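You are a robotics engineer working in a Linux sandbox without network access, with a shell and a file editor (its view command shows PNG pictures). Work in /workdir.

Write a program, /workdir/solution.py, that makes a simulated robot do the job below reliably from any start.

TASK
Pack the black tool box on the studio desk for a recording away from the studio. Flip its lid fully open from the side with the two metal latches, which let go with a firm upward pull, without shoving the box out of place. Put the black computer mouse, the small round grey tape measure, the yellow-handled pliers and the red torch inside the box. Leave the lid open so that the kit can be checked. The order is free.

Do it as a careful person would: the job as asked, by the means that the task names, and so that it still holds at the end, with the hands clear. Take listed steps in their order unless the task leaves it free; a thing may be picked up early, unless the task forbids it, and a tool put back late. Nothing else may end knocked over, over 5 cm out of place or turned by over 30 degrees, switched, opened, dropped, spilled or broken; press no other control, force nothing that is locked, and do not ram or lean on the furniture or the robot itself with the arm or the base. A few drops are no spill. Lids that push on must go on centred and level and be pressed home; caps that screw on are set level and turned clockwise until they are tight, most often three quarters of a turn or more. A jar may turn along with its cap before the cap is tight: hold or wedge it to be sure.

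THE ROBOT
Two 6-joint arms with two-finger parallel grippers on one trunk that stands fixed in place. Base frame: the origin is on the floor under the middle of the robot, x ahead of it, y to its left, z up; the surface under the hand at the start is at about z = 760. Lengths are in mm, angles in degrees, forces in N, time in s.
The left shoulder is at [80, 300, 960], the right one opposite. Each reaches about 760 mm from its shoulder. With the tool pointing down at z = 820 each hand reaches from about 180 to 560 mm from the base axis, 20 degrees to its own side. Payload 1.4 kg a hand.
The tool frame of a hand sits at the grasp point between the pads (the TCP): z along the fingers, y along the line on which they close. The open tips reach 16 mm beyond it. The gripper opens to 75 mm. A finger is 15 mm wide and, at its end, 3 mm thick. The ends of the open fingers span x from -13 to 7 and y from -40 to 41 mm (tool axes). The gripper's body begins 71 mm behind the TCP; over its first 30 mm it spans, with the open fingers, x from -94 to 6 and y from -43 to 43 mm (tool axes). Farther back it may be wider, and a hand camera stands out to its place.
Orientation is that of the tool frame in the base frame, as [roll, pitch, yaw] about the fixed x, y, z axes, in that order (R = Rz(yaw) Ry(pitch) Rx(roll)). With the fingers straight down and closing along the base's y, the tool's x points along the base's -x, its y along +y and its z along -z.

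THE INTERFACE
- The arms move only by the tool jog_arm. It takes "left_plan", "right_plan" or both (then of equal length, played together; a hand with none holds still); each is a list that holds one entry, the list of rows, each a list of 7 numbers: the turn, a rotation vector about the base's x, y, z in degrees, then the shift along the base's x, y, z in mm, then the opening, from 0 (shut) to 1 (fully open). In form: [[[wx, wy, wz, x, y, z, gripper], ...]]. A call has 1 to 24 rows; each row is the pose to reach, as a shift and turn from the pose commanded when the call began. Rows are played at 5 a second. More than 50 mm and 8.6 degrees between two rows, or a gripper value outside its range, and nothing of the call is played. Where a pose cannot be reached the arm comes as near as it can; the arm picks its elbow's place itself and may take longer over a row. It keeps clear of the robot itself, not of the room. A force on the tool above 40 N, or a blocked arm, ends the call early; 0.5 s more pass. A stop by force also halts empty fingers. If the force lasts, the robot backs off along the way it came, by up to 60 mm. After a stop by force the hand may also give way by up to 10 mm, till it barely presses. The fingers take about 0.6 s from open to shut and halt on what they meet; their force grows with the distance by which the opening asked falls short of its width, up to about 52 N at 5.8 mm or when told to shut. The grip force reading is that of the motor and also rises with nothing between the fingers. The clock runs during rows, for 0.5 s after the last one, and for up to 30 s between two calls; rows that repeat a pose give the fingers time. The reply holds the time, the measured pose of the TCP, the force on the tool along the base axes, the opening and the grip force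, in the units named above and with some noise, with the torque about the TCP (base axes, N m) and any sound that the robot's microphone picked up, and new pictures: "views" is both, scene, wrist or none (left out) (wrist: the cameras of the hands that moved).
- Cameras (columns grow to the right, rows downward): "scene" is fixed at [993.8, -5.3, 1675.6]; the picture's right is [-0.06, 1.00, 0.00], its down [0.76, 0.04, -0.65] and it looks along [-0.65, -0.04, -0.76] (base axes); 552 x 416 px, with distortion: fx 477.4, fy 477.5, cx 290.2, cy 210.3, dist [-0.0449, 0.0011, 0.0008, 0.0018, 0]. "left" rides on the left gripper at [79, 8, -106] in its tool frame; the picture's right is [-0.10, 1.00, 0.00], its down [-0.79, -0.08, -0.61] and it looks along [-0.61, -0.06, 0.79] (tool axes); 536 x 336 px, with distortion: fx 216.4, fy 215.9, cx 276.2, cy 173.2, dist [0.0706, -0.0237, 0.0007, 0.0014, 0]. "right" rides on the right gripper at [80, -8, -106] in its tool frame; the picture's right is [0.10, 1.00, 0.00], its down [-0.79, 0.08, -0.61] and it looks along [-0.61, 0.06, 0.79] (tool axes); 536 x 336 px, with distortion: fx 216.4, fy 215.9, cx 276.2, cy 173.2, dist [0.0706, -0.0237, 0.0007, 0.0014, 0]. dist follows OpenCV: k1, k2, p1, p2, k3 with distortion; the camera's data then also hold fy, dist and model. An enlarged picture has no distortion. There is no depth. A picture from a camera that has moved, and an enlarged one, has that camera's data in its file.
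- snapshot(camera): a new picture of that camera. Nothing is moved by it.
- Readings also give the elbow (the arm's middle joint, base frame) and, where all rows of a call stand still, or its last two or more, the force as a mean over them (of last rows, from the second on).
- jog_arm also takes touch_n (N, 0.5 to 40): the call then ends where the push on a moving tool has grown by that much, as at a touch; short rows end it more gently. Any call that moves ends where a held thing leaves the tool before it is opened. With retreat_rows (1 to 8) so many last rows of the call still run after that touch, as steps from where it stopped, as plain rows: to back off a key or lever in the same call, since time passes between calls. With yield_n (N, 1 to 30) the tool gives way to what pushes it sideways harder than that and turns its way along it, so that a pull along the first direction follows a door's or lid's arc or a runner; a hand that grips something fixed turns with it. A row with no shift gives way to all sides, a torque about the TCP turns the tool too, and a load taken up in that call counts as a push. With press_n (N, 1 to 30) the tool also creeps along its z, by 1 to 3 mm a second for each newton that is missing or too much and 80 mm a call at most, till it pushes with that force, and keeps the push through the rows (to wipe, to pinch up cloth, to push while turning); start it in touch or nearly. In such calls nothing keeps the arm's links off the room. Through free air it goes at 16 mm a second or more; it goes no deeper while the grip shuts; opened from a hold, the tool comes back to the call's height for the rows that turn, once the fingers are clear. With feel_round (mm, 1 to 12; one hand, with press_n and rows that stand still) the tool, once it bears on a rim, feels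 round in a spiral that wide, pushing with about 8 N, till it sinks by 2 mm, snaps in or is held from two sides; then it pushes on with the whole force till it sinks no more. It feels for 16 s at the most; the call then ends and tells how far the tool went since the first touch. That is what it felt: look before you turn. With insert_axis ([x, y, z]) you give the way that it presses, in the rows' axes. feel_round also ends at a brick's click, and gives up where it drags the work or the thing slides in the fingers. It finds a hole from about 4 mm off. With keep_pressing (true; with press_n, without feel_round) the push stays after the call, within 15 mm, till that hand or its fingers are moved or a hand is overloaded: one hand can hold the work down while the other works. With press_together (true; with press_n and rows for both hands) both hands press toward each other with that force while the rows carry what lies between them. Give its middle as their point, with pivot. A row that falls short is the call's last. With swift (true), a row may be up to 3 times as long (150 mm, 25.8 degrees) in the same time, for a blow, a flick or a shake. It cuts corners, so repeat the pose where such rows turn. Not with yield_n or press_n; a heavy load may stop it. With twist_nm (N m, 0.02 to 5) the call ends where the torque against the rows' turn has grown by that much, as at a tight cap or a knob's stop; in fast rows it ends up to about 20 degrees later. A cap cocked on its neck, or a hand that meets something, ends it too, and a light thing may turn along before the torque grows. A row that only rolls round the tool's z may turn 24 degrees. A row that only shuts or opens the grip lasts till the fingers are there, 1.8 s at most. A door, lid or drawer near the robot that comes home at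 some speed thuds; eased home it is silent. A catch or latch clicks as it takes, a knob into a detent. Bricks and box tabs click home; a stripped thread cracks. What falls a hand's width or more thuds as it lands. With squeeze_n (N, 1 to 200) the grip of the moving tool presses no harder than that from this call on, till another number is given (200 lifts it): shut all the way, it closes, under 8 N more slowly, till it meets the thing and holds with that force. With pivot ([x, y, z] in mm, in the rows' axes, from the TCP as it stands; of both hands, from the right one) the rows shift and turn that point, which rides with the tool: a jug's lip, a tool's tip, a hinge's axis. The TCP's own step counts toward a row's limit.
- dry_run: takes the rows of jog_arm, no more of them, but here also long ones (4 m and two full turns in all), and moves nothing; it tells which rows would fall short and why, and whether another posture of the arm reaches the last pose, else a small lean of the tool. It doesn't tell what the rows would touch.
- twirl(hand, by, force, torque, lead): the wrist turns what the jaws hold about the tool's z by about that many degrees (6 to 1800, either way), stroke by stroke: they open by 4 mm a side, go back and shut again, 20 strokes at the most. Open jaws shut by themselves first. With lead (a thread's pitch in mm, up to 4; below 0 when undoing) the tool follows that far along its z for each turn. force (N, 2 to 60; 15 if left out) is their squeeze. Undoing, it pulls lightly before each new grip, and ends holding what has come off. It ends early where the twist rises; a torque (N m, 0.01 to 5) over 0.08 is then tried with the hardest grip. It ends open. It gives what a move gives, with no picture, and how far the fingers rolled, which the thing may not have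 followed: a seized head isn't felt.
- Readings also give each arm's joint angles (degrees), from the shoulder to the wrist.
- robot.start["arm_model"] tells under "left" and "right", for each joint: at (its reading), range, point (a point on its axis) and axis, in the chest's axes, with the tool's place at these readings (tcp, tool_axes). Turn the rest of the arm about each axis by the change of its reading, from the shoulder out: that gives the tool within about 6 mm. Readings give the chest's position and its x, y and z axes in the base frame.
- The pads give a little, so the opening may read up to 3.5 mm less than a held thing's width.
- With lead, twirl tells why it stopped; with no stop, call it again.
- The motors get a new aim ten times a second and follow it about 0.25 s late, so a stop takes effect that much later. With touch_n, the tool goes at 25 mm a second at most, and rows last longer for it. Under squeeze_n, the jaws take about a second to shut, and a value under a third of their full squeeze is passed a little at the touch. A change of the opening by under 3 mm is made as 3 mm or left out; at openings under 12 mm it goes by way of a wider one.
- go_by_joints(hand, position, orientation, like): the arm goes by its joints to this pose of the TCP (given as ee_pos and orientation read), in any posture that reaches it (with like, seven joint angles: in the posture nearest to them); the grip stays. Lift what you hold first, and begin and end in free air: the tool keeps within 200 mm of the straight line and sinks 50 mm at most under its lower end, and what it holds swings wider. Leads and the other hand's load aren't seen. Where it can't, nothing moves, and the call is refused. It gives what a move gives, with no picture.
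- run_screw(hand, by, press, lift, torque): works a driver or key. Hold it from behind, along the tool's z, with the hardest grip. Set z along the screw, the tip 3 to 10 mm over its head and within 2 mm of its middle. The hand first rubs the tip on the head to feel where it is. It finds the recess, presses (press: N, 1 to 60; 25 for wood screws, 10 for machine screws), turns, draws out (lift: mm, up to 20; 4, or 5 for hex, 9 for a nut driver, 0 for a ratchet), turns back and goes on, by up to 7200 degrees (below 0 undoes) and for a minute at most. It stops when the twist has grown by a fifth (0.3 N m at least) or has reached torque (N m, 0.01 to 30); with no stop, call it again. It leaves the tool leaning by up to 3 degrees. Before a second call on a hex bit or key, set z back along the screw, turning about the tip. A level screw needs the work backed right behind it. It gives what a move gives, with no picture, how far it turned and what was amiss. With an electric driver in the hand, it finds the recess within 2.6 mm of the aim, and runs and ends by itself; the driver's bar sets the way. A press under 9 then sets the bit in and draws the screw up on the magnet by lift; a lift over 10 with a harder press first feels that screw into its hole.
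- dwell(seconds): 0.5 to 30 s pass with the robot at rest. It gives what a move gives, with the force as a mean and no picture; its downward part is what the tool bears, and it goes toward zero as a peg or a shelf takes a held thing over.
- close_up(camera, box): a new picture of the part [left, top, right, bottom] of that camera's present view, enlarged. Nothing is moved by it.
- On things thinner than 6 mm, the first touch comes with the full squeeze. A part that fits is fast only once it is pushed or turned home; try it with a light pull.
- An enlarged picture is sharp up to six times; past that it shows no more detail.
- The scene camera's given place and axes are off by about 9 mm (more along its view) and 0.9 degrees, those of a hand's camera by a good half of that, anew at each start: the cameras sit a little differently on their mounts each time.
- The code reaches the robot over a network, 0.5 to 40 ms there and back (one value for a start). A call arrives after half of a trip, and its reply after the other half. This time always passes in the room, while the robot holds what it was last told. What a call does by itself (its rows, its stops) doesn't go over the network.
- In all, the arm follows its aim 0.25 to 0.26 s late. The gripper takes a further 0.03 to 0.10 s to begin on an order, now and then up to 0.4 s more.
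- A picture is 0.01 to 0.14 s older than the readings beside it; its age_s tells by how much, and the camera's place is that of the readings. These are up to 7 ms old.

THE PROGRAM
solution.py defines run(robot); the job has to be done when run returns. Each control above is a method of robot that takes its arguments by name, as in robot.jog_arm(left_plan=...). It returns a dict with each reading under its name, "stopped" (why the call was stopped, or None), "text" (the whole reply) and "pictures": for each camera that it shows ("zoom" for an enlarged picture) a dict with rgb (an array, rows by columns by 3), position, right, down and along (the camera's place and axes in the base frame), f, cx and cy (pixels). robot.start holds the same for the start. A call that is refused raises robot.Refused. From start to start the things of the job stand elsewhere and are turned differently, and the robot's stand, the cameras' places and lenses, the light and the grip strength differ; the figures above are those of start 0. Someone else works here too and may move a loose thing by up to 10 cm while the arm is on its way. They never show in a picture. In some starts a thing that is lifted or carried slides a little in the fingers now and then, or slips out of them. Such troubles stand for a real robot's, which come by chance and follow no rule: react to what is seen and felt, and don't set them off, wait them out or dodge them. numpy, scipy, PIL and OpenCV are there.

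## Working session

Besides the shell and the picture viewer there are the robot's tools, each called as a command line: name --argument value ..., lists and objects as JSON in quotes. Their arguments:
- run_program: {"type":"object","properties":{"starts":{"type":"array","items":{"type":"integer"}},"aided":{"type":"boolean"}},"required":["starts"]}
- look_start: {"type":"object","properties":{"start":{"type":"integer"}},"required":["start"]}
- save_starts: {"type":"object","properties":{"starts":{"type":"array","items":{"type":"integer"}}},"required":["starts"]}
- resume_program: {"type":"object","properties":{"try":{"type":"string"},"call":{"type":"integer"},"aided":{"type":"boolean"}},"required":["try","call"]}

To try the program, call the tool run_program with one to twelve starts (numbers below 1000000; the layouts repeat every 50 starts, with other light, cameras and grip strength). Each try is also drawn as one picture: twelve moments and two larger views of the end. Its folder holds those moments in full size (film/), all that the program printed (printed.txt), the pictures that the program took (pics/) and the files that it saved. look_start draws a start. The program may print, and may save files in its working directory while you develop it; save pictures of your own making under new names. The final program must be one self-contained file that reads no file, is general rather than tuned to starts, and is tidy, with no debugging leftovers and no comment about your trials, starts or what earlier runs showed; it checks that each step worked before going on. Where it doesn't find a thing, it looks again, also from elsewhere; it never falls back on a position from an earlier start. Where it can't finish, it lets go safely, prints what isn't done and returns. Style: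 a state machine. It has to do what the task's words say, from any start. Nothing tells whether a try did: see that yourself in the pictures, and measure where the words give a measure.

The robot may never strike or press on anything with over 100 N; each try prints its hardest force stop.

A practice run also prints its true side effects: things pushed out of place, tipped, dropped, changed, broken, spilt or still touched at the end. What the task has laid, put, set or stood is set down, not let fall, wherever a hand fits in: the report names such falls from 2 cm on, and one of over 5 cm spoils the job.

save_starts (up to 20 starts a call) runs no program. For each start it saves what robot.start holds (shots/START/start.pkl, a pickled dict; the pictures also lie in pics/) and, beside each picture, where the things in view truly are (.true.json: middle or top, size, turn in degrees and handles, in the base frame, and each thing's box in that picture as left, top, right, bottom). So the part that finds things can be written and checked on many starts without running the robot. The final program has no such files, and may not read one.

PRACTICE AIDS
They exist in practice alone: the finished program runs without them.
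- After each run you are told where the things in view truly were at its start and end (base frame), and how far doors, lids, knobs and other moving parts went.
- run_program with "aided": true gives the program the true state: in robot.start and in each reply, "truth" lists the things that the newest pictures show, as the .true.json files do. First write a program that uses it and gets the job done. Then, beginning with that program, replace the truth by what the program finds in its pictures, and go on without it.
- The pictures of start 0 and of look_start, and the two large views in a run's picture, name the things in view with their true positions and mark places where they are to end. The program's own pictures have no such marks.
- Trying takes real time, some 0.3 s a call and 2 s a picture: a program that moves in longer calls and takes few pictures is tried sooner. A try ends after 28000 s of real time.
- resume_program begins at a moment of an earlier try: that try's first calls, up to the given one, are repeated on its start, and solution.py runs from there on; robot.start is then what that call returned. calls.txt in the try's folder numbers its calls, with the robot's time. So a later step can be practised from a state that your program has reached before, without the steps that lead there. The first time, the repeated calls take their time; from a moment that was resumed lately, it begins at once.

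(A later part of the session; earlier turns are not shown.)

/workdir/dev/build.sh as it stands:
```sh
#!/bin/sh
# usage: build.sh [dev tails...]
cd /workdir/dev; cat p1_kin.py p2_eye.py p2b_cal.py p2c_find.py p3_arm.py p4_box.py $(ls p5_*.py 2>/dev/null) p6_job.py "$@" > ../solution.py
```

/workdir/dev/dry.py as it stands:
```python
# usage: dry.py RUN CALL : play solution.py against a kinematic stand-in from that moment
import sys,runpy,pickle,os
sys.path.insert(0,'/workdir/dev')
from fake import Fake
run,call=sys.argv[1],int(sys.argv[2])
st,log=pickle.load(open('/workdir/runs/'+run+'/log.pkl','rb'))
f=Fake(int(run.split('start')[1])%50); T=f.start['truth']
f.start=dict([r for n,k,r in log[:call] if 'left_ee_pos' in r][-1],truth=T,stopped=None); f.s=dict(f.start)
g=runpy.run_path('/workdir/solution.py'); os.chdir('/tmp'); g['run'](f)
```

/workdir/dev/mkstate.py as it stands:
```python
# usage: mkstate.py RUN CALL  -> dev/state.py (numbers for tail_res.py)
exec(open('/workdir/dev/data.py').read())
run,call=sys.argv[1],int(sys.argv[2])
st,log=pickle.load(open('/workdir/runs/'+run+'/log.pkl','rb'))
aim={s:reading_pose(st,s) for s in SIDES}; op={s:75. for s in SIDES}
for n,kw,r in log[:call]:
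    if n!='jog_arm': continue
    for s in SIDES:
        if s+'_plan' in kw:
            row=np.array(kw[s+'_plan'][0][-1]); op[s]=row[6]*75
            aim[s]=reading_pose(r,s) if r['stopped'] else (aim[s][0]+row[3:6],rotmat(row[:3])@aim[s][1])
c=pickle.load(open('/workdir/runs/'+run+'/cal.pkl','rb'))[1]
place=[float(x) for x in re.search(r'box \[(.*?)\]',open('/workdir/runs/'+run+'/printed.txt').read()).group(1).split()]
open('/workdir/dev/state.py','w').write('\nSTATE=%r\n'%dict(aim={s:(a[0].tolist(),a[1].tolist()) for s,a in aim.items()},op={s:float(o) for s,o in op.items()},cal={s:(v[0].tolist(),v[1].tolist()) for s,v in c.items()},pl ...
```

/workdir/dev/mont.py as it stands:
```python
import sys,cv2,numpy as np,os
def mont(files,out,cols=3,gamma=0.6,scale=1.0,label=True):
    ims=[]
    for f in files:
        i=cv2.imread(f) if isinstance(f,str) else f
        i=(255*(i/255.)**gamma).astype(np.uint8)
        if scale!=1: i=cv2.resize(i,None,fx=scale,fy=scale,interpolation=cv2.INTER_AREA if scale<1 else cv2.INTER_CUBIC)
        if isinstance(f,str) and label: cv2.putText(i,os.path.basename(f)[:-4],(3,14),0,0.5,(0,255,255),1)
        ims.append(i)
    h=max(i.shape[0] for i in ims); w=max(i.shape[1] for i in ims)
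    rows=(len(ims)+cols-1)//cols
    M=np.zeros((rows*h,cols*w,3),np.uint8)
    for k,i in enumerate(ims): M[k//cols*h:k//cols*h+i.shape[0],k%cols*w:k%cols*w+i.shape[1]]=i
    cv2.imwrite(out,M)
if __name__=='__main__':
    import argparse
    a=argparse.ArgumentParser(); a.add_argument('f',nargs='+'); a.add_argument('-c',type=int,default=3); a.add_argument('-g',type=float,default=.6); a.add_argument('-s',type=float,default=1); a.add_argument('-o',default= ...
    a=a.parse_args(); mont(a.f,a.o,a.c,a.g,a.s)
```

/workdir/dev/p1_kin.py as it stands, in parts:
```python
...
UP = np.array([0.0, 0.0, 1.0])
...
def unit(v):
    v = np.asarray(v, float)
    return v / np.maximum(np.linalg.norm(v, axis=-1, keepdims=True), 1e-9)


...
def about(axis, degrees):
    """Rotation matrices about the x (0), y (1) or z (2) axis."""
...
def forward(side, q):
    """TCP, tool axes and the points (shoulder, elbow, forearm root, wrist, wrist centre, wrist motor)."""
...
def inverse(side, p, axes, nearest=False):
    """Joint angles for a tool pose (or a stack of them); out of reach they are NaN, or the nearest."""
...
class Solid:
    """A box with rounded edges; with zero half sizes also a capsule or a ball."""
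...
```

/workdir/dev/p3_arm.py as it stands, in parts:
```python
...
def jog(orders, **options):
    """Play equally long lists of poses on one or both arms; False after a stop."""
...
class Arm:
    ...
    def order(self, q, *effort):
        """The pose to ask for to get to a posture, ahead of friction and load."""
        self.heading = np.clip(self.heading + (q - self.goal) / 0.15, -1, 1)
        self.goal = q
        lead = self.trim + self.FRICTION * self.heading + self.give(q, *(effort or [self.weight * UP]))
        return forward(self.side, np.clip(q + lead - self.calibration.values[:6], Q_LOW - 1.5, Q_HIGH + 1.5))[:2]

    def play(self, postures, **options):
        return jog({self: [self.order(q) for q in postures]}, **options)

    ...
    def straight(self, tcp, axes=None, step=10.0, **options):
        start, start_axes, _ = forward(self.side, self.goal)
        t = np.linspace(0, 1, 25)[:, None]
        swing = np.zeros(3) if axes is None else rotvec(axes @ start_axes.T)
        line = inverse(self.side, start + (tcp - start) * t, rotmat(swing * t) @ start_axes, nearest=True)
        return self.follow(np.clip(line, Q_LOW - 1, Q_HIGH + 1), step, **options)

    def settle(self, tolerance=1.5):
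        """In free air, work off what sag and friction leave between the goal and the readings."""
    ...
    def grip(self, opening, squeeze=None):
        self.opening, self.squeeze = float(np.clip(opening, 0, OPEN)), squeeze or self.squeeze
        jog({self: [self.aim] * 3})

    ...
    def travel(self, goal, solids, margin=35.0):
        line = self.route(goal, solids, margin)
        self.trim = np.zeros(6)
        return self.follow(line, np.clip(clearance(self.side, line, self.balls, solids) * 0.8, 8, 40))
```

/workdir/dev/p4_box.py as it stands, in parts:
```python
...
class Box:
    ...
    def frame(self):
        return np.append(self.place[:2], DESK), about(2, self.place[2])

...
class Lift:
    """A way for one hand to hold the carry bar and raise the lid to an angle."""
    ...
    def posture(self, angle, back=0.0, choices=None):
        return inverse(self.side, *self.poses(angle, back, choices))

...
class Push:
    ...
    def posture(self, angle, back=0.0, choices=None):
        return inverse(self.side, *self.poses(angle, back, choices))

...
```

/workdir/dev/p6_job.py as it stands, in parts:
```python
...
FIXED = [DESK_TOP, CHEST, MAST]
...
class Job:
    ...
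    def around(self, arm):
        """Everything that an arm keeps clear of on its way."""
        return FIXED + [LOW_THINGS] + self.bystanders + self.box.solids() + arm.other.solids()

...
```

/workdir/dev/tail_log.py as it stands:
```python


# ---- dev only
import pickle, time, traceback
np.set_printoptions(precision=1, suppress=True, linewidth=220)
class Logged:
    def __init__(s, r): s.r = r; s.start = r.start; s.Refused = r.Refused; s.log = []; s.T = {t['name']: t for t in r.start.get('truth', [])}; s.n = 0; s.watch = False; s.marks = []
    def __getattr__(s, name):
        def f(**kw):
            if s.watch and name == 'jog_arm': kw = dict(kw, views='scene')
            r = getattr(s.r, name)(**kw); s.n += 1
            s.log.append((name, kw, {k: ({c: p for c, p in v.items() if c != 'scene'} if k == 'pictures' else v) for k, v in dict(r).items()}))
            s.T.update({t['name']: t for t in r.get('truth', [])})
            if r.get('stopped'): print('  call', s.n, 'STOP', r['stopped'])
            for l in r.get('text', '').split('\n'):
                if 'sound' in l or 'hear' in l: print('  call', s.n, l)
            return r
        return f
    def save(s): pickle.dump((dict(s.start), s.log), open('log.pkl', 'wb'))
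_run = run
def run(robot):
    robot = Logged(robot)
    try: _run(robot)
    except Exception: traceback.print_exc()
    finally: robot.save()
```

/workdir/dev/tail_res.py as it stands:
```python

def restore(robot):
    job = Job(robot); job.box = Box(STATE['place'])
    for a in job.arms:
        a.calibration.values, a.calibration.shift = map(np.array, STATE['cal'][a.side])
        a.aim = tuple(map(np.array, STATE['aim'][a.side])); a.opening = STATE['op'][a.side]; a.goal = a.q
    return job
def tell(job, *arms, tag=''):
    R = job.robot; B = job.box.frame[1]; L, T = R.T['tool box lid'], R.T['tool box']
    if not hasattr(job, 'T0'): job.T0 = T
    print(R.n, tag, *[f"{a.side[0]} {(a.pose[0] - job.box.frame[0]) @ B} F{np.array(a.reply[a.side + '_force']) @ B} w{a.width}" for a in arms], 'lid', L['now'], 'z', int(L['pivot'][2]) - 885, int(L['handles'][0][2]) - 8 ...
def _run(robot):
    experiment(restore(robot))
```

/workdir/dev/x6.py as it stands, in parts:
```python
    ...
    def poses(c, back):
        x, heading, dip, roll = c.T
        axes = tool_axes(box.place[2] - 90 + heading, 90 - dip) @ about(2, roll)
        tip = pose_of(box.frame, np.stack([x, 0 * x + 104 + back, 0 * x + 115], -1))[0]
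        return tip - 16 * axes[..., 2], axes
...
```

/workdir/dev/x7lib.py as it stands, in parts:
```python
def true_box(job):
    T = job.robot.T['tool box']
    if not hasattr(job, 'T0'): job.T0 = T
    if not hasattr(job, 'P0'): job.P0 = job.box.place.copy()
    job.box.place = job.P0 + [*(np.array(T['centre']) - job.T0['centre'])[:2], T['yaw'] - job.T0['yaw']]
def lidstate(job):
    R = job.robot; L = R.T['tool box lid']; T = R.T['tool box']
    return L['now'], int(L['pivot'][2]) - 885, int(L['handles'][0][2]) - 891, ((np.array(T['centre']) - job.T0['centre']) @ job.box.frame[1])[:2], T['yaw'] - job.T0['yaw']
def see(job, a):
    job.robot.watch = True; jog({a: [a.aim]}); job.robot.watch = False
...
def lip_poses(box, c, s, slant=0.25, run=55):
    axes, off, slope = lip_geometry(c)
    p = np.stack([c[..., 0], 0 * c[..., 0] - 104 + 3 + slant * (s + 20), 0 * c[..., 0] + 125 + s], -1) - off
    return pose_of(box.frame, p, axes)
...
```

```bash
cd /workdir; ls runs/027_start16/pics | grep png | tr '\n' ' '; python3 dev/mont.py runs/027_start16/pics/*_right.png runs/027_start16/pics/028_scene.png -c 2 -g 0.5 -s 1.3
```

```text
086_scene.png 087_right.png 088_scene.png 089_scene.png 090_scene.png 091_scene.png 092_scene.png 093_scene.png 094_right.png [ WARN:0@0.039] global loadsave.cpp:275 findDecoder imread_('runs/027_start16/pics/028_scene.png'): can't open/read file: check file path/integrity
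Traceback (most recent call last):
  File "/workdir/dev/mont.py", line 18, in <module>
    a=a.parse_args(); mont(a.f,a.o,a.c,a.g,a.s)
                      ~~~~^^^^^^^^^^^^^^^^^^^^^
  File "/workdir/dev/mont.py", line 6, in mont
    i=(255*(i/255.)**gamma).astype(np.uint8)
            ~^~~~~
TypeError: unsupported operand type(s) for /: 'NoneType' and 'float'
```

View /workdir/view/v.png

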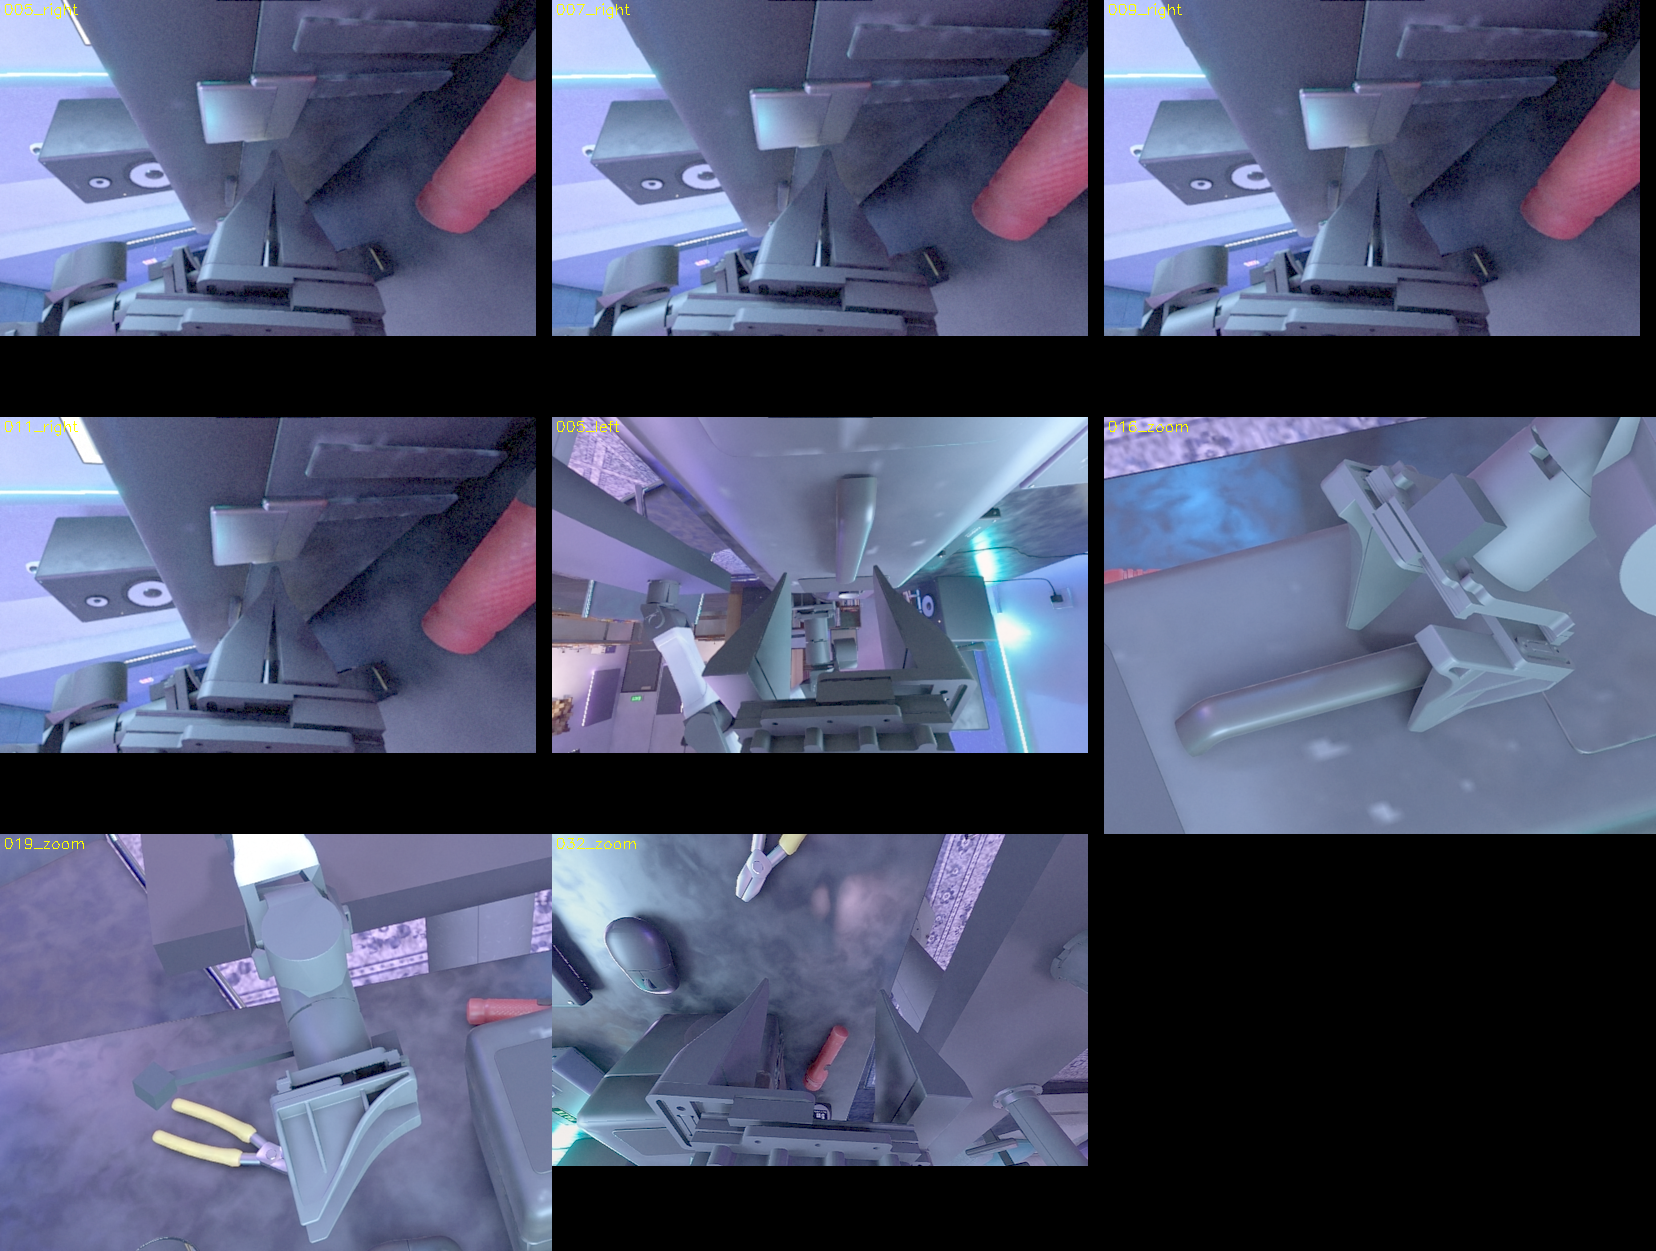

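```bash
cd /workdir; python3 dev/mont.py runs/027_start16/pics/*_right.png -c 2 -g 0.5 -s 1.2
```

```text
(no output)
```

View /workdir/view/v.png

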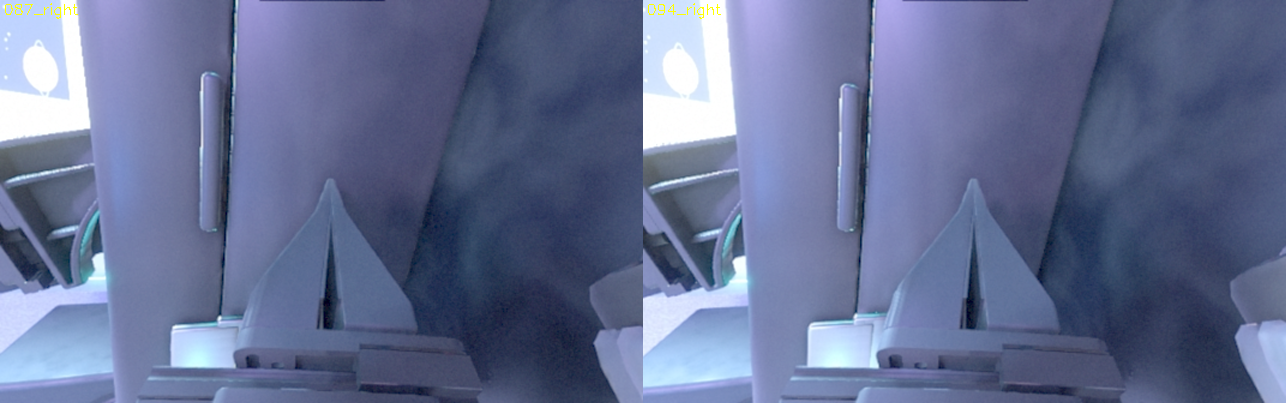

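```bash
cd /workdir; cat > dev/x9.py <<'E'

def experiment(job):
    R = job.robot; box = job.box; true_box(job)
    solids = FIXED + [Solid(R.T[n]['centre'], np.array(R.T[n]['size']) / 2, about(2, R.T[n]['yaw']), 8) for n in ('computer mouse', 'tape measure', 'pliers', 'torch')]
    a, h = job.arms; c = np.array([-3, -19.1, 12.5, -98.3])
    Q = lambda s, out=0: inverse(h.side, *(lambda p, ax: (p - out * box.frame[1][:, 1], ax))(*lip_poses(box, c, s)), nearest=True)
    h.opening = 0.; h.travel(Q(-30, 30), solids + box.solids() + a.solids(), 20); h.settle()
    h.play([Q(-30, 15), Q(-30, 8)]); h.settle(); R.watch = True
    for s in (-20, -10, -5, 0, 5, 10, 20, 30, 45, 60):
        h.play([Q(s)]); tell(job, h, tag=s)
        if s in (0, 20): R.close_up(camera='right', box=[150, 80, 400, 237])
    R.watch = False
    h.play([Q(20), Q(0, 10), Q(-20, 10), Q(-40, 5), Q(-40, 0)]); true_box(job)
    for depth in (20, 45, 70):
        R.watch = True; ok = jog({h: [h.order(Q(s)) for s in (depth, depth)]}, swift=True)
        tell(job, h, tag=f'swift {depth}')
        if not ok or lidstate(job)[0] > 1: break
        h.play([Q(20), Q(0, 10), Q(-20, 10), Q(-40, 5), Q(-40, 0)]); true_box(job); R.watch = False;  h.play([Q(-40)]); h.settle(); tell(job, h)
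E
dev/build.sh tail_log.py state.py tail_res.py x7lib.py x9.py; export OMP_NUM_THREADS=1; python3 dev/dry.py 018_start16 48 | tail -2
```

```text
37 swift 70 r [  0.3 -94.6 197.8] F[2.2 2.1 4.2] w0.0 lid -0.0 z -1 -1 box [0. 0.] 0.0
43  r [  -0.3 -123.8   86.8] F[2.2 2.1 4.2] w0.0 lid -0.0 z -1 -1 box [0. 0.] 0.0
```

resume_program --try "018_start16" --call 48 --aided true

```text
start 16: the program ran to its end; ended at 85 s after 0 calls; force stops 0; side effects: none; picture: runs/028_start16/film.png
truly, at the start (base frame, mm): tool box lid middle [521.0, 53.0, 927.0], turned to -0.0 degrees (shut 0.0, open 105.0); computer mouse middle [575.0, -288.0, 779.0], turned -112.0 degrees; tool box middle [522.0, 53.0, 821.0], turned -93.0 degrees; tape measure middle [283.0, 50.0, 793.0], turned 47.0 degrees; pliers middle [321.0, -333.0, 768.0], turned 122.0 degrees; torch middle [298.0, -154.0, 782.0], turned -164.0 degrees; tumbler middle [540.0, -460.0, 806.0], turned -90.0 degrees; notepad middle [430.0, 480.0, 764.0], turned -90.0 degrees; mug middle [570.0, -580.0, 807.0], turned -30.0 degrees; controller stop key middle [720.0, -302.0, 794.0], slid to -0.0 (shut 0.0, open 3.0); controller undo key middle [720.0, -336.0, 794.0], slid to -0.0 (shut 0.0, open 3.0); controller play key middle [720.0, -268.0, 794.0], slid to -0.0 (shut 0.0, open 3.0); controller bounce key middle [720.0, -370.0, 794.0], slid to -0.0 (shut 0.0, open 3.0); controller record key middle [720.0, -234.0, 794.0], slid to -0.0 (shut 0.0, open 3.0); controller arm key middle [720.0, -200.0, 794.0], slid to -0.0 (shut 0.0, open 3.0); water bottle middle [640.0, 440.0, 866.0], turned -90.0 degrees
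truly, at the end (base frame, mm): tool box lid middle [521.0, 53.0, 927.0], turned to -0.0 degrees (shut 0.0, open 105.0); computer mouse middle [575.0, -288.0, 779.0], turned -112.0 degrees; tool box middle [522.0, 53.0, 821.0], turned -93.0 degrees; tape measure middle [283.0, 50.0, 793.0], turned 47.0 degrees; pliers middle [321.0, -333.0, 768.0], turned 122.0 degrees; torch middle [298.0, -154.0, 782.0], turned -164.0 degrees; notepad middle [430.0, 480.0, 764.0], turned -90.0 degrees; lid middle [640.0, 440.0, 970.0], turned -90.0 degrees; tumbler middle [540.0, -460.0, 806.0], turned -90.0 degrees; mug middle [570.0, -580.0, 807.0], turned -30.0 degrees; water bottle middle [640.0, 440.0, 866.0], turned -90.0 degrees
truly, parts that move: tool box lid turns from 0 (shut) to 105 (open) degrees: -0 at the start, -0 to -0 on the way, -0 at the end; controller stop key slides from 0 (shut) to 3 (open) mm: -0 at the start, -0 to -0 on the way, -0 at the end; controller undo key slides from 0 (shut) to 3 (open) mm: -0 at the start, -0 to -0 on the way, -0 at the end; controller play key slides from 0 (shut) to 3 (open) mm: -0 at the start, -0 to -0 on the way, -0 at the end; controller bounce key slides from 0 (shut) to 3 (open) mm: -0 at the start, -0 to -0 on the way, -0 at the end; controller record key slides from 0 (shut) to 3 (open) mm: -0 at the start, -0 to -0 on the way, -0 at the end; controller arm key slides from 0 (shut) to 3 (open) mm: -0 at the start, -0 to -0 on the way, -0 at the end
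Traceback (most recent call last):
  File "solution.py", line 1078, in run
    try: _run(robot)
         ~~~~^^^^^^^
  File "solution.py", line 1095, in _run
    experiment(restore(robot))
    ~~~~~~~~~~^^^^^^^^^^^^^^^^
  File "solution.py", line 1157, in experiment
    solids = FIXED + [Solid(R.T[n]['centre'], np.array(R.T[n]['size']) / 2, about(2, R.T[n]['yaw']), 8) for n in ('computer mouse', 'tape measure', 'pliers', 'torch')]
                            ~~~^^^
KeyError: 'torch'
```

```bash
cd /workdir; sed -i "s/,place=place))/,place=place,T=allT(int(run.split('start')[1]))))/" dev/mkstate.py; sed -i "s/    job = Job(robot); job.box = Box(STATE\['place'\])/    job = Job(robot); job.box = Box(STATE['place']); robot.T = {**STATE['T'], **robot.T}/" dev/tail_res.py; python3 dev/mkstate.py 018_start16 48; dev/build.sh tail_log.py state.py tail_res.py x7lib.py x9.py; export OMP_NUM_THREADS=1; python3 dev/dry.py 018_start16 48 | tail -1
```

```text
43  r [  -0.3 -123.8   86.8] F[2.2 2.1 4.2] w0.0 lid -0.0 z -1 -1 box [0. 0.] 0.0
```

resume_program --try "018_start16" --call 48 --aided true

```text
start 16: the program ran to its end; ended at 122 s after 36 calls; force stops 0; side effects: none; picture: runs/029_start16/film.png
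truly, at the start (base frame, mm): tool box lid middle [521.0, 53.0, 927.0], turned to -0.0 degrees (shut 0.0, open 105.0); computer mouse middle [575.0, -288.0, 779.0], turned -112.0 degrees; tool box middle [522.0, 53.0, 821.0], turned -93.0 degrees; tape measure middle [283.0, 50.0, 793.0], turned 47.0 degrees; pliers middle [321.0, -333.0, 768.0], turned 122.0 degrees; torch middle [298.0, -154.0, 782.0], turned -164.0 degrees; tumbler middle [540.0, -460.0, 806.0], turned -90.0 degrees; notepad middle [430.0, 480.0, 764.0], turned -90.0 degrees; mug middle [570.0, -580.0, 807.0], turned -30.0 degrees; controller stop key middle [720.0, -302.0, 794.0], slid to -0.0 (shut 0.0, open 3.0); controller undo key middle [720.0, -336.0, 794.0], slid to -0.0 (shut 0.0, open 3.0); controller play key middle [720.0, -268.0, 794.0], slid to -0.0 (shut 0.0, open 3.0); controller bounce key middle [720.0, -370.0, 794.0], slid to -0.0 (shut 0.0, open 3.0); controller record key middle [720.0, -234.0, 794.0], slid to -0.0 (shut 0.0, open 3.0); controller arm key middle [720.0, -200.0, 794.0], slid to -0.0 (shut 0.0, open 3.0); water bottle middle [640.0, 440.0, 866.0], turned -90.0 degrees
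truly, at the end (base frame, mm): tool box lid middle [567.0, 61.0, 927.0], turned to -0.0 degrees (shut 0.0, open 105.0); computer mouse middle [575.0, -288.0, 779.0], turned -112.0 degrees; tool box middle [569.0, 61.0, 822.0], turned -96.0 degrees; tape measure middle [283.0, 50.0, 793.0], turned 47.0 degrees; pliers middle [321.0, -333.0, 768.0], turned 122.0 degrees; torch middle [298.0, -154.0, 782.0], turned -164.0 degrees; notepad middle [430.0, 480.0, 764.0], turned -90.0 degrees; lid middle [640.0, 440.0, 970.0], turned -90.0 degrees; controller arm key middle [720.0, -200.0, 794.0], slid to -0.0 (shut 0.0, open 3.0); audio interface middle [840.0, 50.0, 785.0], turned -85.0 degrees; interface monitor knob middle [844.0, 5.0, 821.0], turned to 67.5 degrees (shut 0.0, open 270.0); controller record key middle [720.0, -234.0, 794.0], slid to -0.0 (shut 0.0, open 3.0); water bottle middle [640.0, 440.0, 866.0], turned -90.0 degrees; controller play key middle [720.0, -268.0, 794.0], slid to -0.0 (shut 0.0, open 3.0)
truly, parts that move: tool box lid turns from 0 (shut) to 105 (open) degrees: -0 at the start, -0 to 0.1 on the way, -0 at the end; controller stop key slides from 0 (shut) to 3 (open) mm: -0 at the start, -0 to -0 on the way, -0 at the end; controller undo key slides from 0 (shut) to 3 (open) mm: -0 at the start, -0 to -0 on the way, -0 at the end; controller play key slides from 0 (shut) to 3 (open) mm: -0 at the start, -0 to -0 on the way, -0 at the end; controller bounce key slides from 0 (shut) to 3 (open) mm: -0 at the start, -0 to -0 on the way, -0 at the end; controller record key slides from 0 (shut) to 3 (open) mm: -0 at the start, -0 to -0 on the way, -0 at the end; controller arm key slides from 0 (shut) to 3 (open) mm: -0 at the start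, -0 to -0 on the way, -0 at the end; interface monitor knob turns from 0 (shut) to 270 (open) degrees: 67.5 at the start, 67.5 to 67.5 on the way, 67.5 at the end
6 -20 r [   1.1 -120.9   99.2] F[-7.5 -1.1 -3.7] w0.0 lid -0.0 z 0 0 box [-0.  1.] 0.0
7 -10 r [   0.6 -120.4  102. ] F[-1.9 -1.5 -3.9] w0.0 lid -0.0 z 0 0 box [-0.  1.] 0.0
8 -5 r [  -0.2 -119.7  105.7] F[-3.9 -2.6 -4.2] w0.0 lid -0.0 z 0 0 box [-0.  1.] 0.0
9 0 r [  -1.3 -118.9  109.1] F[-6.3 -1.8 -3.3] w0.0 lid -0.0 z 0 0 box [-0.1  2. ] 0.0
11 5 r [  -2.2 -117.7  113.8] F[-6.1 -2.4 -4.9] w0.0 lid -0.0 z 0 0 box [-1.1  3. ] 0.0
12 10 r [  -2.7 -116.9  116.7] F[-6.5 -2.2 -3.2] w0.0 lid -0.0 z 0 0 box [-1.1  4. ] 0.0
13 20 r [  -3.5 -115.1  123.4] F[-1.6 -2.2 -5.3] w0.0 lid -0.0 z 0 0 box [-1.2  6. ] 0.0
15 30 r [  -3.5 -113.5  129.1] F[-3.9 -2.9 -7.7] w0.0 lid 0.0 z 0 0 box [-1.2  8. ] 0.0
16 45 r [  -2.8 -108.6  130.6] F[-13.9  -1.9 -10. ] w0.0 lid 0.1 z -1 0 box [-1.4 13. ] 0.0
17 60 r [  -2.6 -103.9  138.4] F[ -1.   -1.7 -10.2] w0.0 lid 0.1 z -1 7 box [-1.4 15. ] 0.0
19 swift 20 r [  -2.4 -114.4  127.9] F[-7.6 -0.9 -5.4] w0.0 lid 0.0 z 0 0 box [-3.6 20.9] -1.0
25  r [  -2.4 -122.9   86.5] F[-7.8  0.1 -2. ] w0.0 lid -0.0 z 0 0 box [-4.  20.8] -1.0
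26 swift 45 r [  -3.8 -110.2  128.8] F[ 2.1 -3.3 -6.7] w0.0 lid 0.0 z 0 0 box [-6.5 31.7] -2.0
29  r [  -0.6 -124.    86. ] F[ 6.2 -0.5  1.3] w0.0 lid -0.0 z 0 0 box [-7.1 31.6] -2.0
30 swift 70 r [  -9.2 -103.5  140.5] F[-11.3   0.5  -7.9] w0.0 lid 0.1 z -1 10 box [-12.   46.3] -4.0
36  r [   1.3 -123.3   84.3] F[-3.7  0.4 -1.4] w0.0 lid -0.0 z 0 0 box [-11.8  46.2] -3.0
```

```bash
cd /workdir; cat >> dev/x7lib.py <<'E'
def stroke(side, q, direction):
    """joint change per mm of fingertip travel, the three big joints only"""
    tcp, axes, _ = forward(side, q + np.vstack([np.zeros(6), 0.01 * np.eye(6)[:3]]))
    tip = tcp + 16 * axes[..., 2]
    return np.r_[np.linalg.solve((tip[1:] - tip[0]).T / 0.01, unit(direction)), 0, 0, 0]
def tip_of(side, q):
    tcp, axes, _ = forward(side, q); return tcp + 16 * axes[..., 2]
E
cat > dev/x8.py <<'E'

def experiment(job):
    R = job.robot; box = job.box; true_box(job); B = box.frame[1]
    solids = FIXED + [Solid(R.T[n]['centre'], np.array(R.T[n]['size']) / 2, about(2, R.T[n]['yaw']), 8) for n in ('computer mouse', 'tape measure', 'pliers', 'torch')]
    a, h = job.arms; c = np.array([-3, -19.1, 12.5, -98.3])
    lift = Lift(box, a.side, 15, solids)
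    def line():
        p, ax = lip_poses(box, c, 0, 0)
        q = inverse(h.side, p + B @ (0, 0.5, 3), ax); dq = stroke(h.side, q, B @ (0, 0.12, 1))
        return lambda s: q + s * dq
    Q = line(); print([(tip_of(h.side, Q(s)) - box.frame[0]) @ B for s in (-45, -20, 0, 40)])
    out = stroke(h.side, Q(-30), -B[:, 1])
    h.opening = 0.; h.travel(Q(-30) + 30 * out, solids + box.solids() + a.solids(), 20); h.settle()
    h.play([Q(-40) + 15 * out, Q(-45) + 8 * out]); h.settle()
    a.opening = 45.; a.travel(lift.posture(0, 30), job.around(a)); a.settle()
    a.straight(*lift.poses(0), step=6); a.grip(0, 200)
    tcp, axes = a.pose; a.trim[:] = 0
    for f in (8, 13, 16):
        jog({a: [a.order(inverse(a.side, tcp + f / 4 * UP, axes, nearest=True), f * UP)] * 2})
    see(job, a); tell(job, a, h)
    for depth in (15, 35, 55, 75, 100):
        true_box(job); Q = line(); h.play([Q(-45)]); h.settle()
        R.watch = True; ok = jog({h: [h.order(Q(s)) for s in (depth, -45, -45)]}, swift=True); R.watch = False
        tell(job, a, h, tag=depth)
        if not ok or lidstate(job)[0] > 1: break
E
dev/build.sh tail_log.py state.py tail_res.py x7lib.py x8.py; export OMP_NUM_THREADS=1; python3 dev/dry.py 018_start16 48 | tail -8
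```

```text
[array([   6.8, -109.8,   79.7]), array([   5.2, -106.1,  104.4]), array([   4.8, -103.6,  124.3]), array([  6.4, -99.5, 163.9])]
17  l [ 17.5  11.3 269. ] F[0.6 1.1 1.6] w0.0 r [   1.5 -133.1   83.4] F[2.2 2.1 4.2] w0.0 lid -0.0 z -1 -1 box [0. 0.] 0.0
19 15 l [ 17.5  11.3 269. ] F[0.6 1.1 1.6] w0.0 r [   1.4 -125.2   83.1] F[2.2 2.1 4.2] w0.0 lid -0.0 z -1 -1 box [0. 0.] 0.0
21 35 l [ 17.5  11.3 269. ] F[0.6 1.1 1.6] w0.0 r [   1.4 -125.2   83.1] F[2.2 2.1 4.2] w0.0 lid -0.0 z -1 -1 box [0. 0.] 0.0
23 55 l [ 17.5  11.3 269. ] F[0.6 1.1 1.6] w0.0 r [   1.4 -125.2   83.1] F[2.2 2.1 4.2] w0.0 lid -0.0 z -1 -1 box [0. 0.] 0.0
25 75 l [ 17.5  11.3 269. ] F[0.6 1.1 1.6] w0.0 r [   1.4 -125.2   83.1] F[2.2 2.1 4.2] w0.0 lid -0.0 z -1 -1 box [0. 0.] 0.0
27 100 l [ 17.5  11.3 269. ] F[0.6 1.1 1.6] w0.0 r [   1.4 -125.2   83.1] F[2.2 2.1 4.2] w0.0 lid -0.0 z -1 -1 box [0. 0.] 0.0
```

```bash
cd /workdir; sed -i 's/p + B @ (0, 0.5, 3)/p + B @ (0, 2, 3)/; s/B @ (0, 0.12, 1)/B @ (0, 0.15, 1)/' dev/x8.py; dev/build.sh tail_log.py state.py tail_res.py x7lib.py x8.py
```

```text
(no output)
```

resume_program --try "018_start16" --call 48 --aided true

```text
start 16: the program ran to its end; ended at 133 s after 39 calls; force stops 0; side effects: tool box is still touched; tool box lid is still touched; picture: runs/030_start16/film.png
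truly, at the start (base frame, mm): tool box lid middle [521.0, 53.0, 927.0], turned to -0.0 degrees (shut 0.0, open 105.0); computer mouse middle [575.0, -288.0, 779.0], turned -112.0 degrees; tool box middle [522.0, 53.0, 821.0], turned -93.0 degrees; tape measure middle [283.0, 50.0, 793.0], turned 47.0 degrees; pliers middle [321.0, -333.0, 768.0], turned 122.0 degrees; torch middle [298.0, -154.0, 782.0], turned -164.0 degrees; tumbler middle [540.0, -460.0, 806.0], turned -90.0 degrees; notepad middle [430.0, 480.0, 764.0], turned -90.0 degrees; mug middle [570.0, -580.0, 807.0], turned -30.0 degrees; controller stop key middle [720.0, -302.0, 794.0], slid to -0.0 (shut 0.0, open 3.0); controller undo key middle [720.0, -336.0, 794.0], slid to -0.0 (shut 0.0, open 3.0); controller play key middle [720.0, -268.0, 794.0], slid to -0.0 (shut 0.0, open 3.0); controller bounce key middle [720.0, -370.0, 794.0], slid to -0.0 (shut 0.0, open 3.0); controller record key middle [720.0, -234.0, 794.0], slid to -0.0 (shut 0.0, open 3.0); controller arm key middle [720.0, -200.0, 794.0], slid to -0.0 (shut 0.0, open 3.0); water bottle middle [640.0, 440.0, 866.0], turned -90.0 degrees
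truly, at the end (base frame, mm): tool box lid middle [528.0, 58.0, 931.0], turned to 0.1 degrees (shut 0.0, open 105.0); computer mouse middle [575.0, -288.0, 779.0], turned -112.0 degrees; tool box middle [529.0, 60.0, 825.0], turned -92.0 degrees; tape measure middle [283.0, 50.0, 793.0], turned 47.0 degrees; pliers middle [321.0, -333.0, 768.0], turned 122.0 degrees; torch middle [298.0, -154.0, 782.0], turned -164.0 degrees; interface monitor knob middle [844.0, 5.0, 821.0], turned to 67.5 degrees (shut 0.0, open 270.0); audio interface middle [840.0, 50.0, 785.0], turned -85.0 degrees; controller arm key middle [720.0, -200.0, 794.0], slid to -0.0 (shut 0.0, open 3.0); controller record key middle [720.0, -234.0, 794.0], slid to -0.0 (shut 0.0, open 3.0); water bottle middle [640.0, 440.0, 866.0], turned -90.0 degrees; controller play key middle [720.0, -268.0, 794.0], slid to -0.0 (shut 0.0, open 3.0); notepad middle [430.0, 480.0, 764.0], turned -90.0 degrees; controller stop key middle [720.0, -302.0, 794.0], slid to -0.0 (shut 0.0, open 3.0)
truly, parts that move: tool box lid turns from 0 (shut) to 105 (open) degrees: -0 at the start, -0 to 0.1 on the way, 0.1 at the end; controller stop key slides from 0 (shut) to 3 (open) mm: -0 at the start, -0 to -0 on the way, -0 at the end; controller undo key slides from 0 (shut) to 3 (open) mm: -0 at the start, -0 to -0 on the way, -0 at the end; controller play key slides from 0 (shut) to 3 (open) mm: -0 at the start, -0 to -0 on the way, -0 at the end; controller bounce key slides from 0 (shut) to 3 (open) mm: -0 at the start, -0 to -0 on the way, -0 at the end; controller record key slides from 0 (shut) to 3 (open) mm: -0 at the start, -0 to -0 on the way, -0 at the end; controller arm key slides from 0 (shut) to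 3 (open) mm: -0 at the start, -0 to -0 on the way, -0 at the end; interface monitor knob turns from 0 (shut) to 270 (open) degrees: 67.5 at the start, 67.5 to 67.5 on the way, 67.5 at the end
[array([   6.8, -109.5,   79.9]), array([   5.2, -105.2,  104.5]), array([   4.8, -102.1,  124.3]), array([  6.4, -96.8, 163.9])]
16  l [ -3.5  -3.2 202.4] F[ -1.8  -4.2 -16. ] w22.0 r [   1.8 -131.9   82.5] F[-2.6 -0.2 -1.1] w0.0 lid 0.1 z 0 1 box [0. 0.] 0.0
19 15 l [ -3.7  -2.7 202.6] F[ -1.5  -5.6 -17. ] w22.0 r [   2.5 -124.7   81.5] F[ 2.1 -0.7  1.9] w0.0 lid 0.1 z 0 1 box [-1. -0.] 0.0
22 35 l [ -3.1  -2.7 202.3] F[ -1.9  -4.7 -16.7] w22.0 r [  -2.1 -124.    88. ] F[-0.4 -1.   0.9] w0.0 lid 0.1 z 0 1 box [-1. -0.] 1.0
28 55 l [ -4.3  -1.8 202.8] F[ -1.3  -1.8 -15.9] w22.0 r [  -1.  -126.2   80.3] F[ 8.6 -0.2  2.2] w0.0 lid 0.1 z 0 1 box [-2.  1.] 1.0
34 75 l [ -4.5   0.9 205.5] F[ -1.2  -0.2 -14.7] w22.0 r [   1.4 -120.5   83.7] F[-1.8  0.5 -0.4] w0.0 lid 0.1 z 2 3 box [-5.1  5.9] 1.0
39 100 l [ -2.6  -3.  207.7] F[ -0.5   3.6 -11.9] w22.0 r [   0.4 -120.3   83.1] F[-6.9 -1.4 -0.7] w0.0 lid 0.1 z 3 3 box [-7.1  6.9] 1.0
```

```bash
cd /workdir; python3 - <<'E'
s=open('dev/x8.py').read()
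s=s[:s.index('    for depth in')]+'''    for depth in (30, 55, 80, 100):
        true_box(job); Q = line(); h.play([Q(-45)]); h.settle()
        R.watch = True; ok = jog({h: [h.order(Q(depth))]}, swift=True)
        tell(job, a, h, tag=depth)
        if not ok or lidstate(job)[0] > 1: break
        h.play([Q(s) for s in np.linspace(depth, -45, 7)[1:]]); R.watch = False
'''
open('dev/x8.py','w').write(s)
E
dev/build.sh tail_log.py state.py tail_res.py x7lib.py x8.py
```

```text
(no output)
```

resume_program --try "018_start16" --call 48 --aided true

```text
start 16: the program ran to its end; ended at 134 s after 38 calls; force stops 0; side effects: tool box lid is still touched; picture: runs/031_start16/film.png
truly, at the start (base frame, mm): tool box lid middle [521.0, 53.0, 927.0], turned to -0.0 degrees (shut 0.0, open 105.0); computer mouse middle [575.0, -288.0, 779.0], turned -112.0 degrees; tool box middle [522.0, 53.0, 821.0], turned -93.0 degrees; tape measure middle [283.0, 50.0, 793.0], turned 47.0 degrees; pliers middle [321.0, -333.0, 768.0], turned 122.0 degrees; torch middle [298.0, -154.0, 782.0], turned -164.0 degrees; tumbler middle [540.0, -460.0, 806.0], turned -90.0 degrees; notepad middle [430.0, 480.0, 764.0], turned -90.0 degrees; mug middle [570.0, -580.0, 807.0], turned -30.0 degrees; controller stop key middle [720.0, -302.0, 794.0], slid to -0.0 (shut 0.0, open 3.0); controller undo key middle [720.0, -336.0, 794.0], slid to -0.0 (shut 0.0, open 3.0); controller play key middle [720.0, -268.0, 794.0], slid to -0.0 (shut 0.0, open 3.0); controller bounce key middle [720.0, -370.0, 794.0], slid to -0.0 (shut 0.0, open 3.0); controller record key middle [720.0, -234.0, 794.0], slid to -0.0 (shut 0.0, open 3.0); controller arm key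 middle [720.0, -200.0, 794.0], slid to -0.0 (shut 0.0, open 3.0); water bottle middle [640.0, 440.0, 866.0], turned -90.0 degrees
truly, at the end (base frame, mm): tool box lid middle [549.0, 57.0, 966.0], turned to 23.1 degrees (shut 0.0, open 105.0); computer mouse middle [575.0, -288.0, 779.0], turned -112.0 degrees; tool box middle [525.0, 57.0, 822.0], turned -91.0 degrees; tape measure middle [283.0, 50.0, 793.0], turned 47.0 degrees; pliers middle [321.0, -333.0, 768.0], turned 122.0 degrees; torch middle [298.0, -154.0, 782.0], turned -164.0 degrees; interface monitor knob middle [844.0, 5.0, 821.0], turned to 67.5 degrees (shut 0.0, open 270.0); audio interface middle [840.0, 50.0, 785.0], turned -85.0 degrees; controller arm key middle [720.0, -200.0, 794.0], slid to -0.0 (shut 0.0, open 3.0); controller record key middle [720.0, -234.0, 794.0], slid to -0.0 (shut 0.0, open 3.0); water bottle middle [640.0, 440.0, 866.0], turned -90.0 degrees; controller play key middle [720.0, -268.0, 794.0], slid to -0.0 (shut 0.0, open 3.0)
truly, parts that move: tool box lid turns from 0 (shut) to 105 (open) degrees: -0 at the start, -0 to 23.1 on the way, 23.1 at the end; controller stop key slides from 0 (shut) to 3 (open) mm: -0 at the start, -0 to -0 on the way, -0 at the end; controller undo key slides from 0 (shut) to 3 (open) mm: -0 at the start, -0 to -0 on the way, -0 at the end; controller play key slides from 0 (shut) to 3 (open) mm: -0 at the start, -0 to -0 on the way, -0 at the end; controller bounce key slides from 0 (shut) to 3 (open) mm: -0 at the start, -0 to -0 on the way, -0 at the end; controller record key slides from 0 (shut) to 3 (open) mm: -0 at the start, -0 to -0 on the way, -0 at the end; controller arm key slides from 0 (shut) to 3 (open) mm: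 -0 at the start, -0 to -0 on the way, -0 at the end; interface monitor knob turns from 0 (shut) to 270 (open) degrees: 67.5 at the start, 67.5 to 67.5 on the way, 67.5 at the end
[array([   6.8, -109.5,   79.9]), array([   5.2, -105.2,  104.5]), array([   4.8, -102.1,  124.3]), array([  6.4, -96.8, 163.9])]
16  l [ -4.6  -3.6 202.3] F[ -2.3  -7.4 -18. ] w22.0 r [   1.8 -132.1   83. ] F[ 0.5 -1.1 -0.4] w0.0 lid 0.1 z 0 1 box [-1. -1.] 0.0
19 30 l [ -4.3  -0.6 203.3] F[ -2.3  -5.4 -17.7] w22.0 r [   1.4 -119.7  130.7] F[ 4.6 -1.5 -5. ] w0.0 lid 0.1 z 1 2 box [-2.1  1.9] 1.0
26 55 l [ -4.5   2.  207.2] F[ -2.1  -2.2 -14.1] w22.2 r [   1.5 -117.9  137.9] F[-10.5  -2.9  -8.5] w0.0 lid 0.1 z 2 7 box [-6.1  4.9] 1.0
31 80 l [ -2.7   6.2 215.5] F[ -2.7   0.6 -12.7] w22.2 r [   6.6 -117.9  154.3] F[-10.3  -2.6  -8.5] w0.0 lid 0.1 z 1 23 box [-8.   3.9] 2.0
38 100 l [  0.8  22.3 240.9] F[-2.7  5.3 -4.5] w20.0 r [   8.3 -110.9  211.6] F[ 0.2 -3.1 -2.3] w0.0 lid 22.9 z 0 82 box [-5.   2.9] 2.0
```

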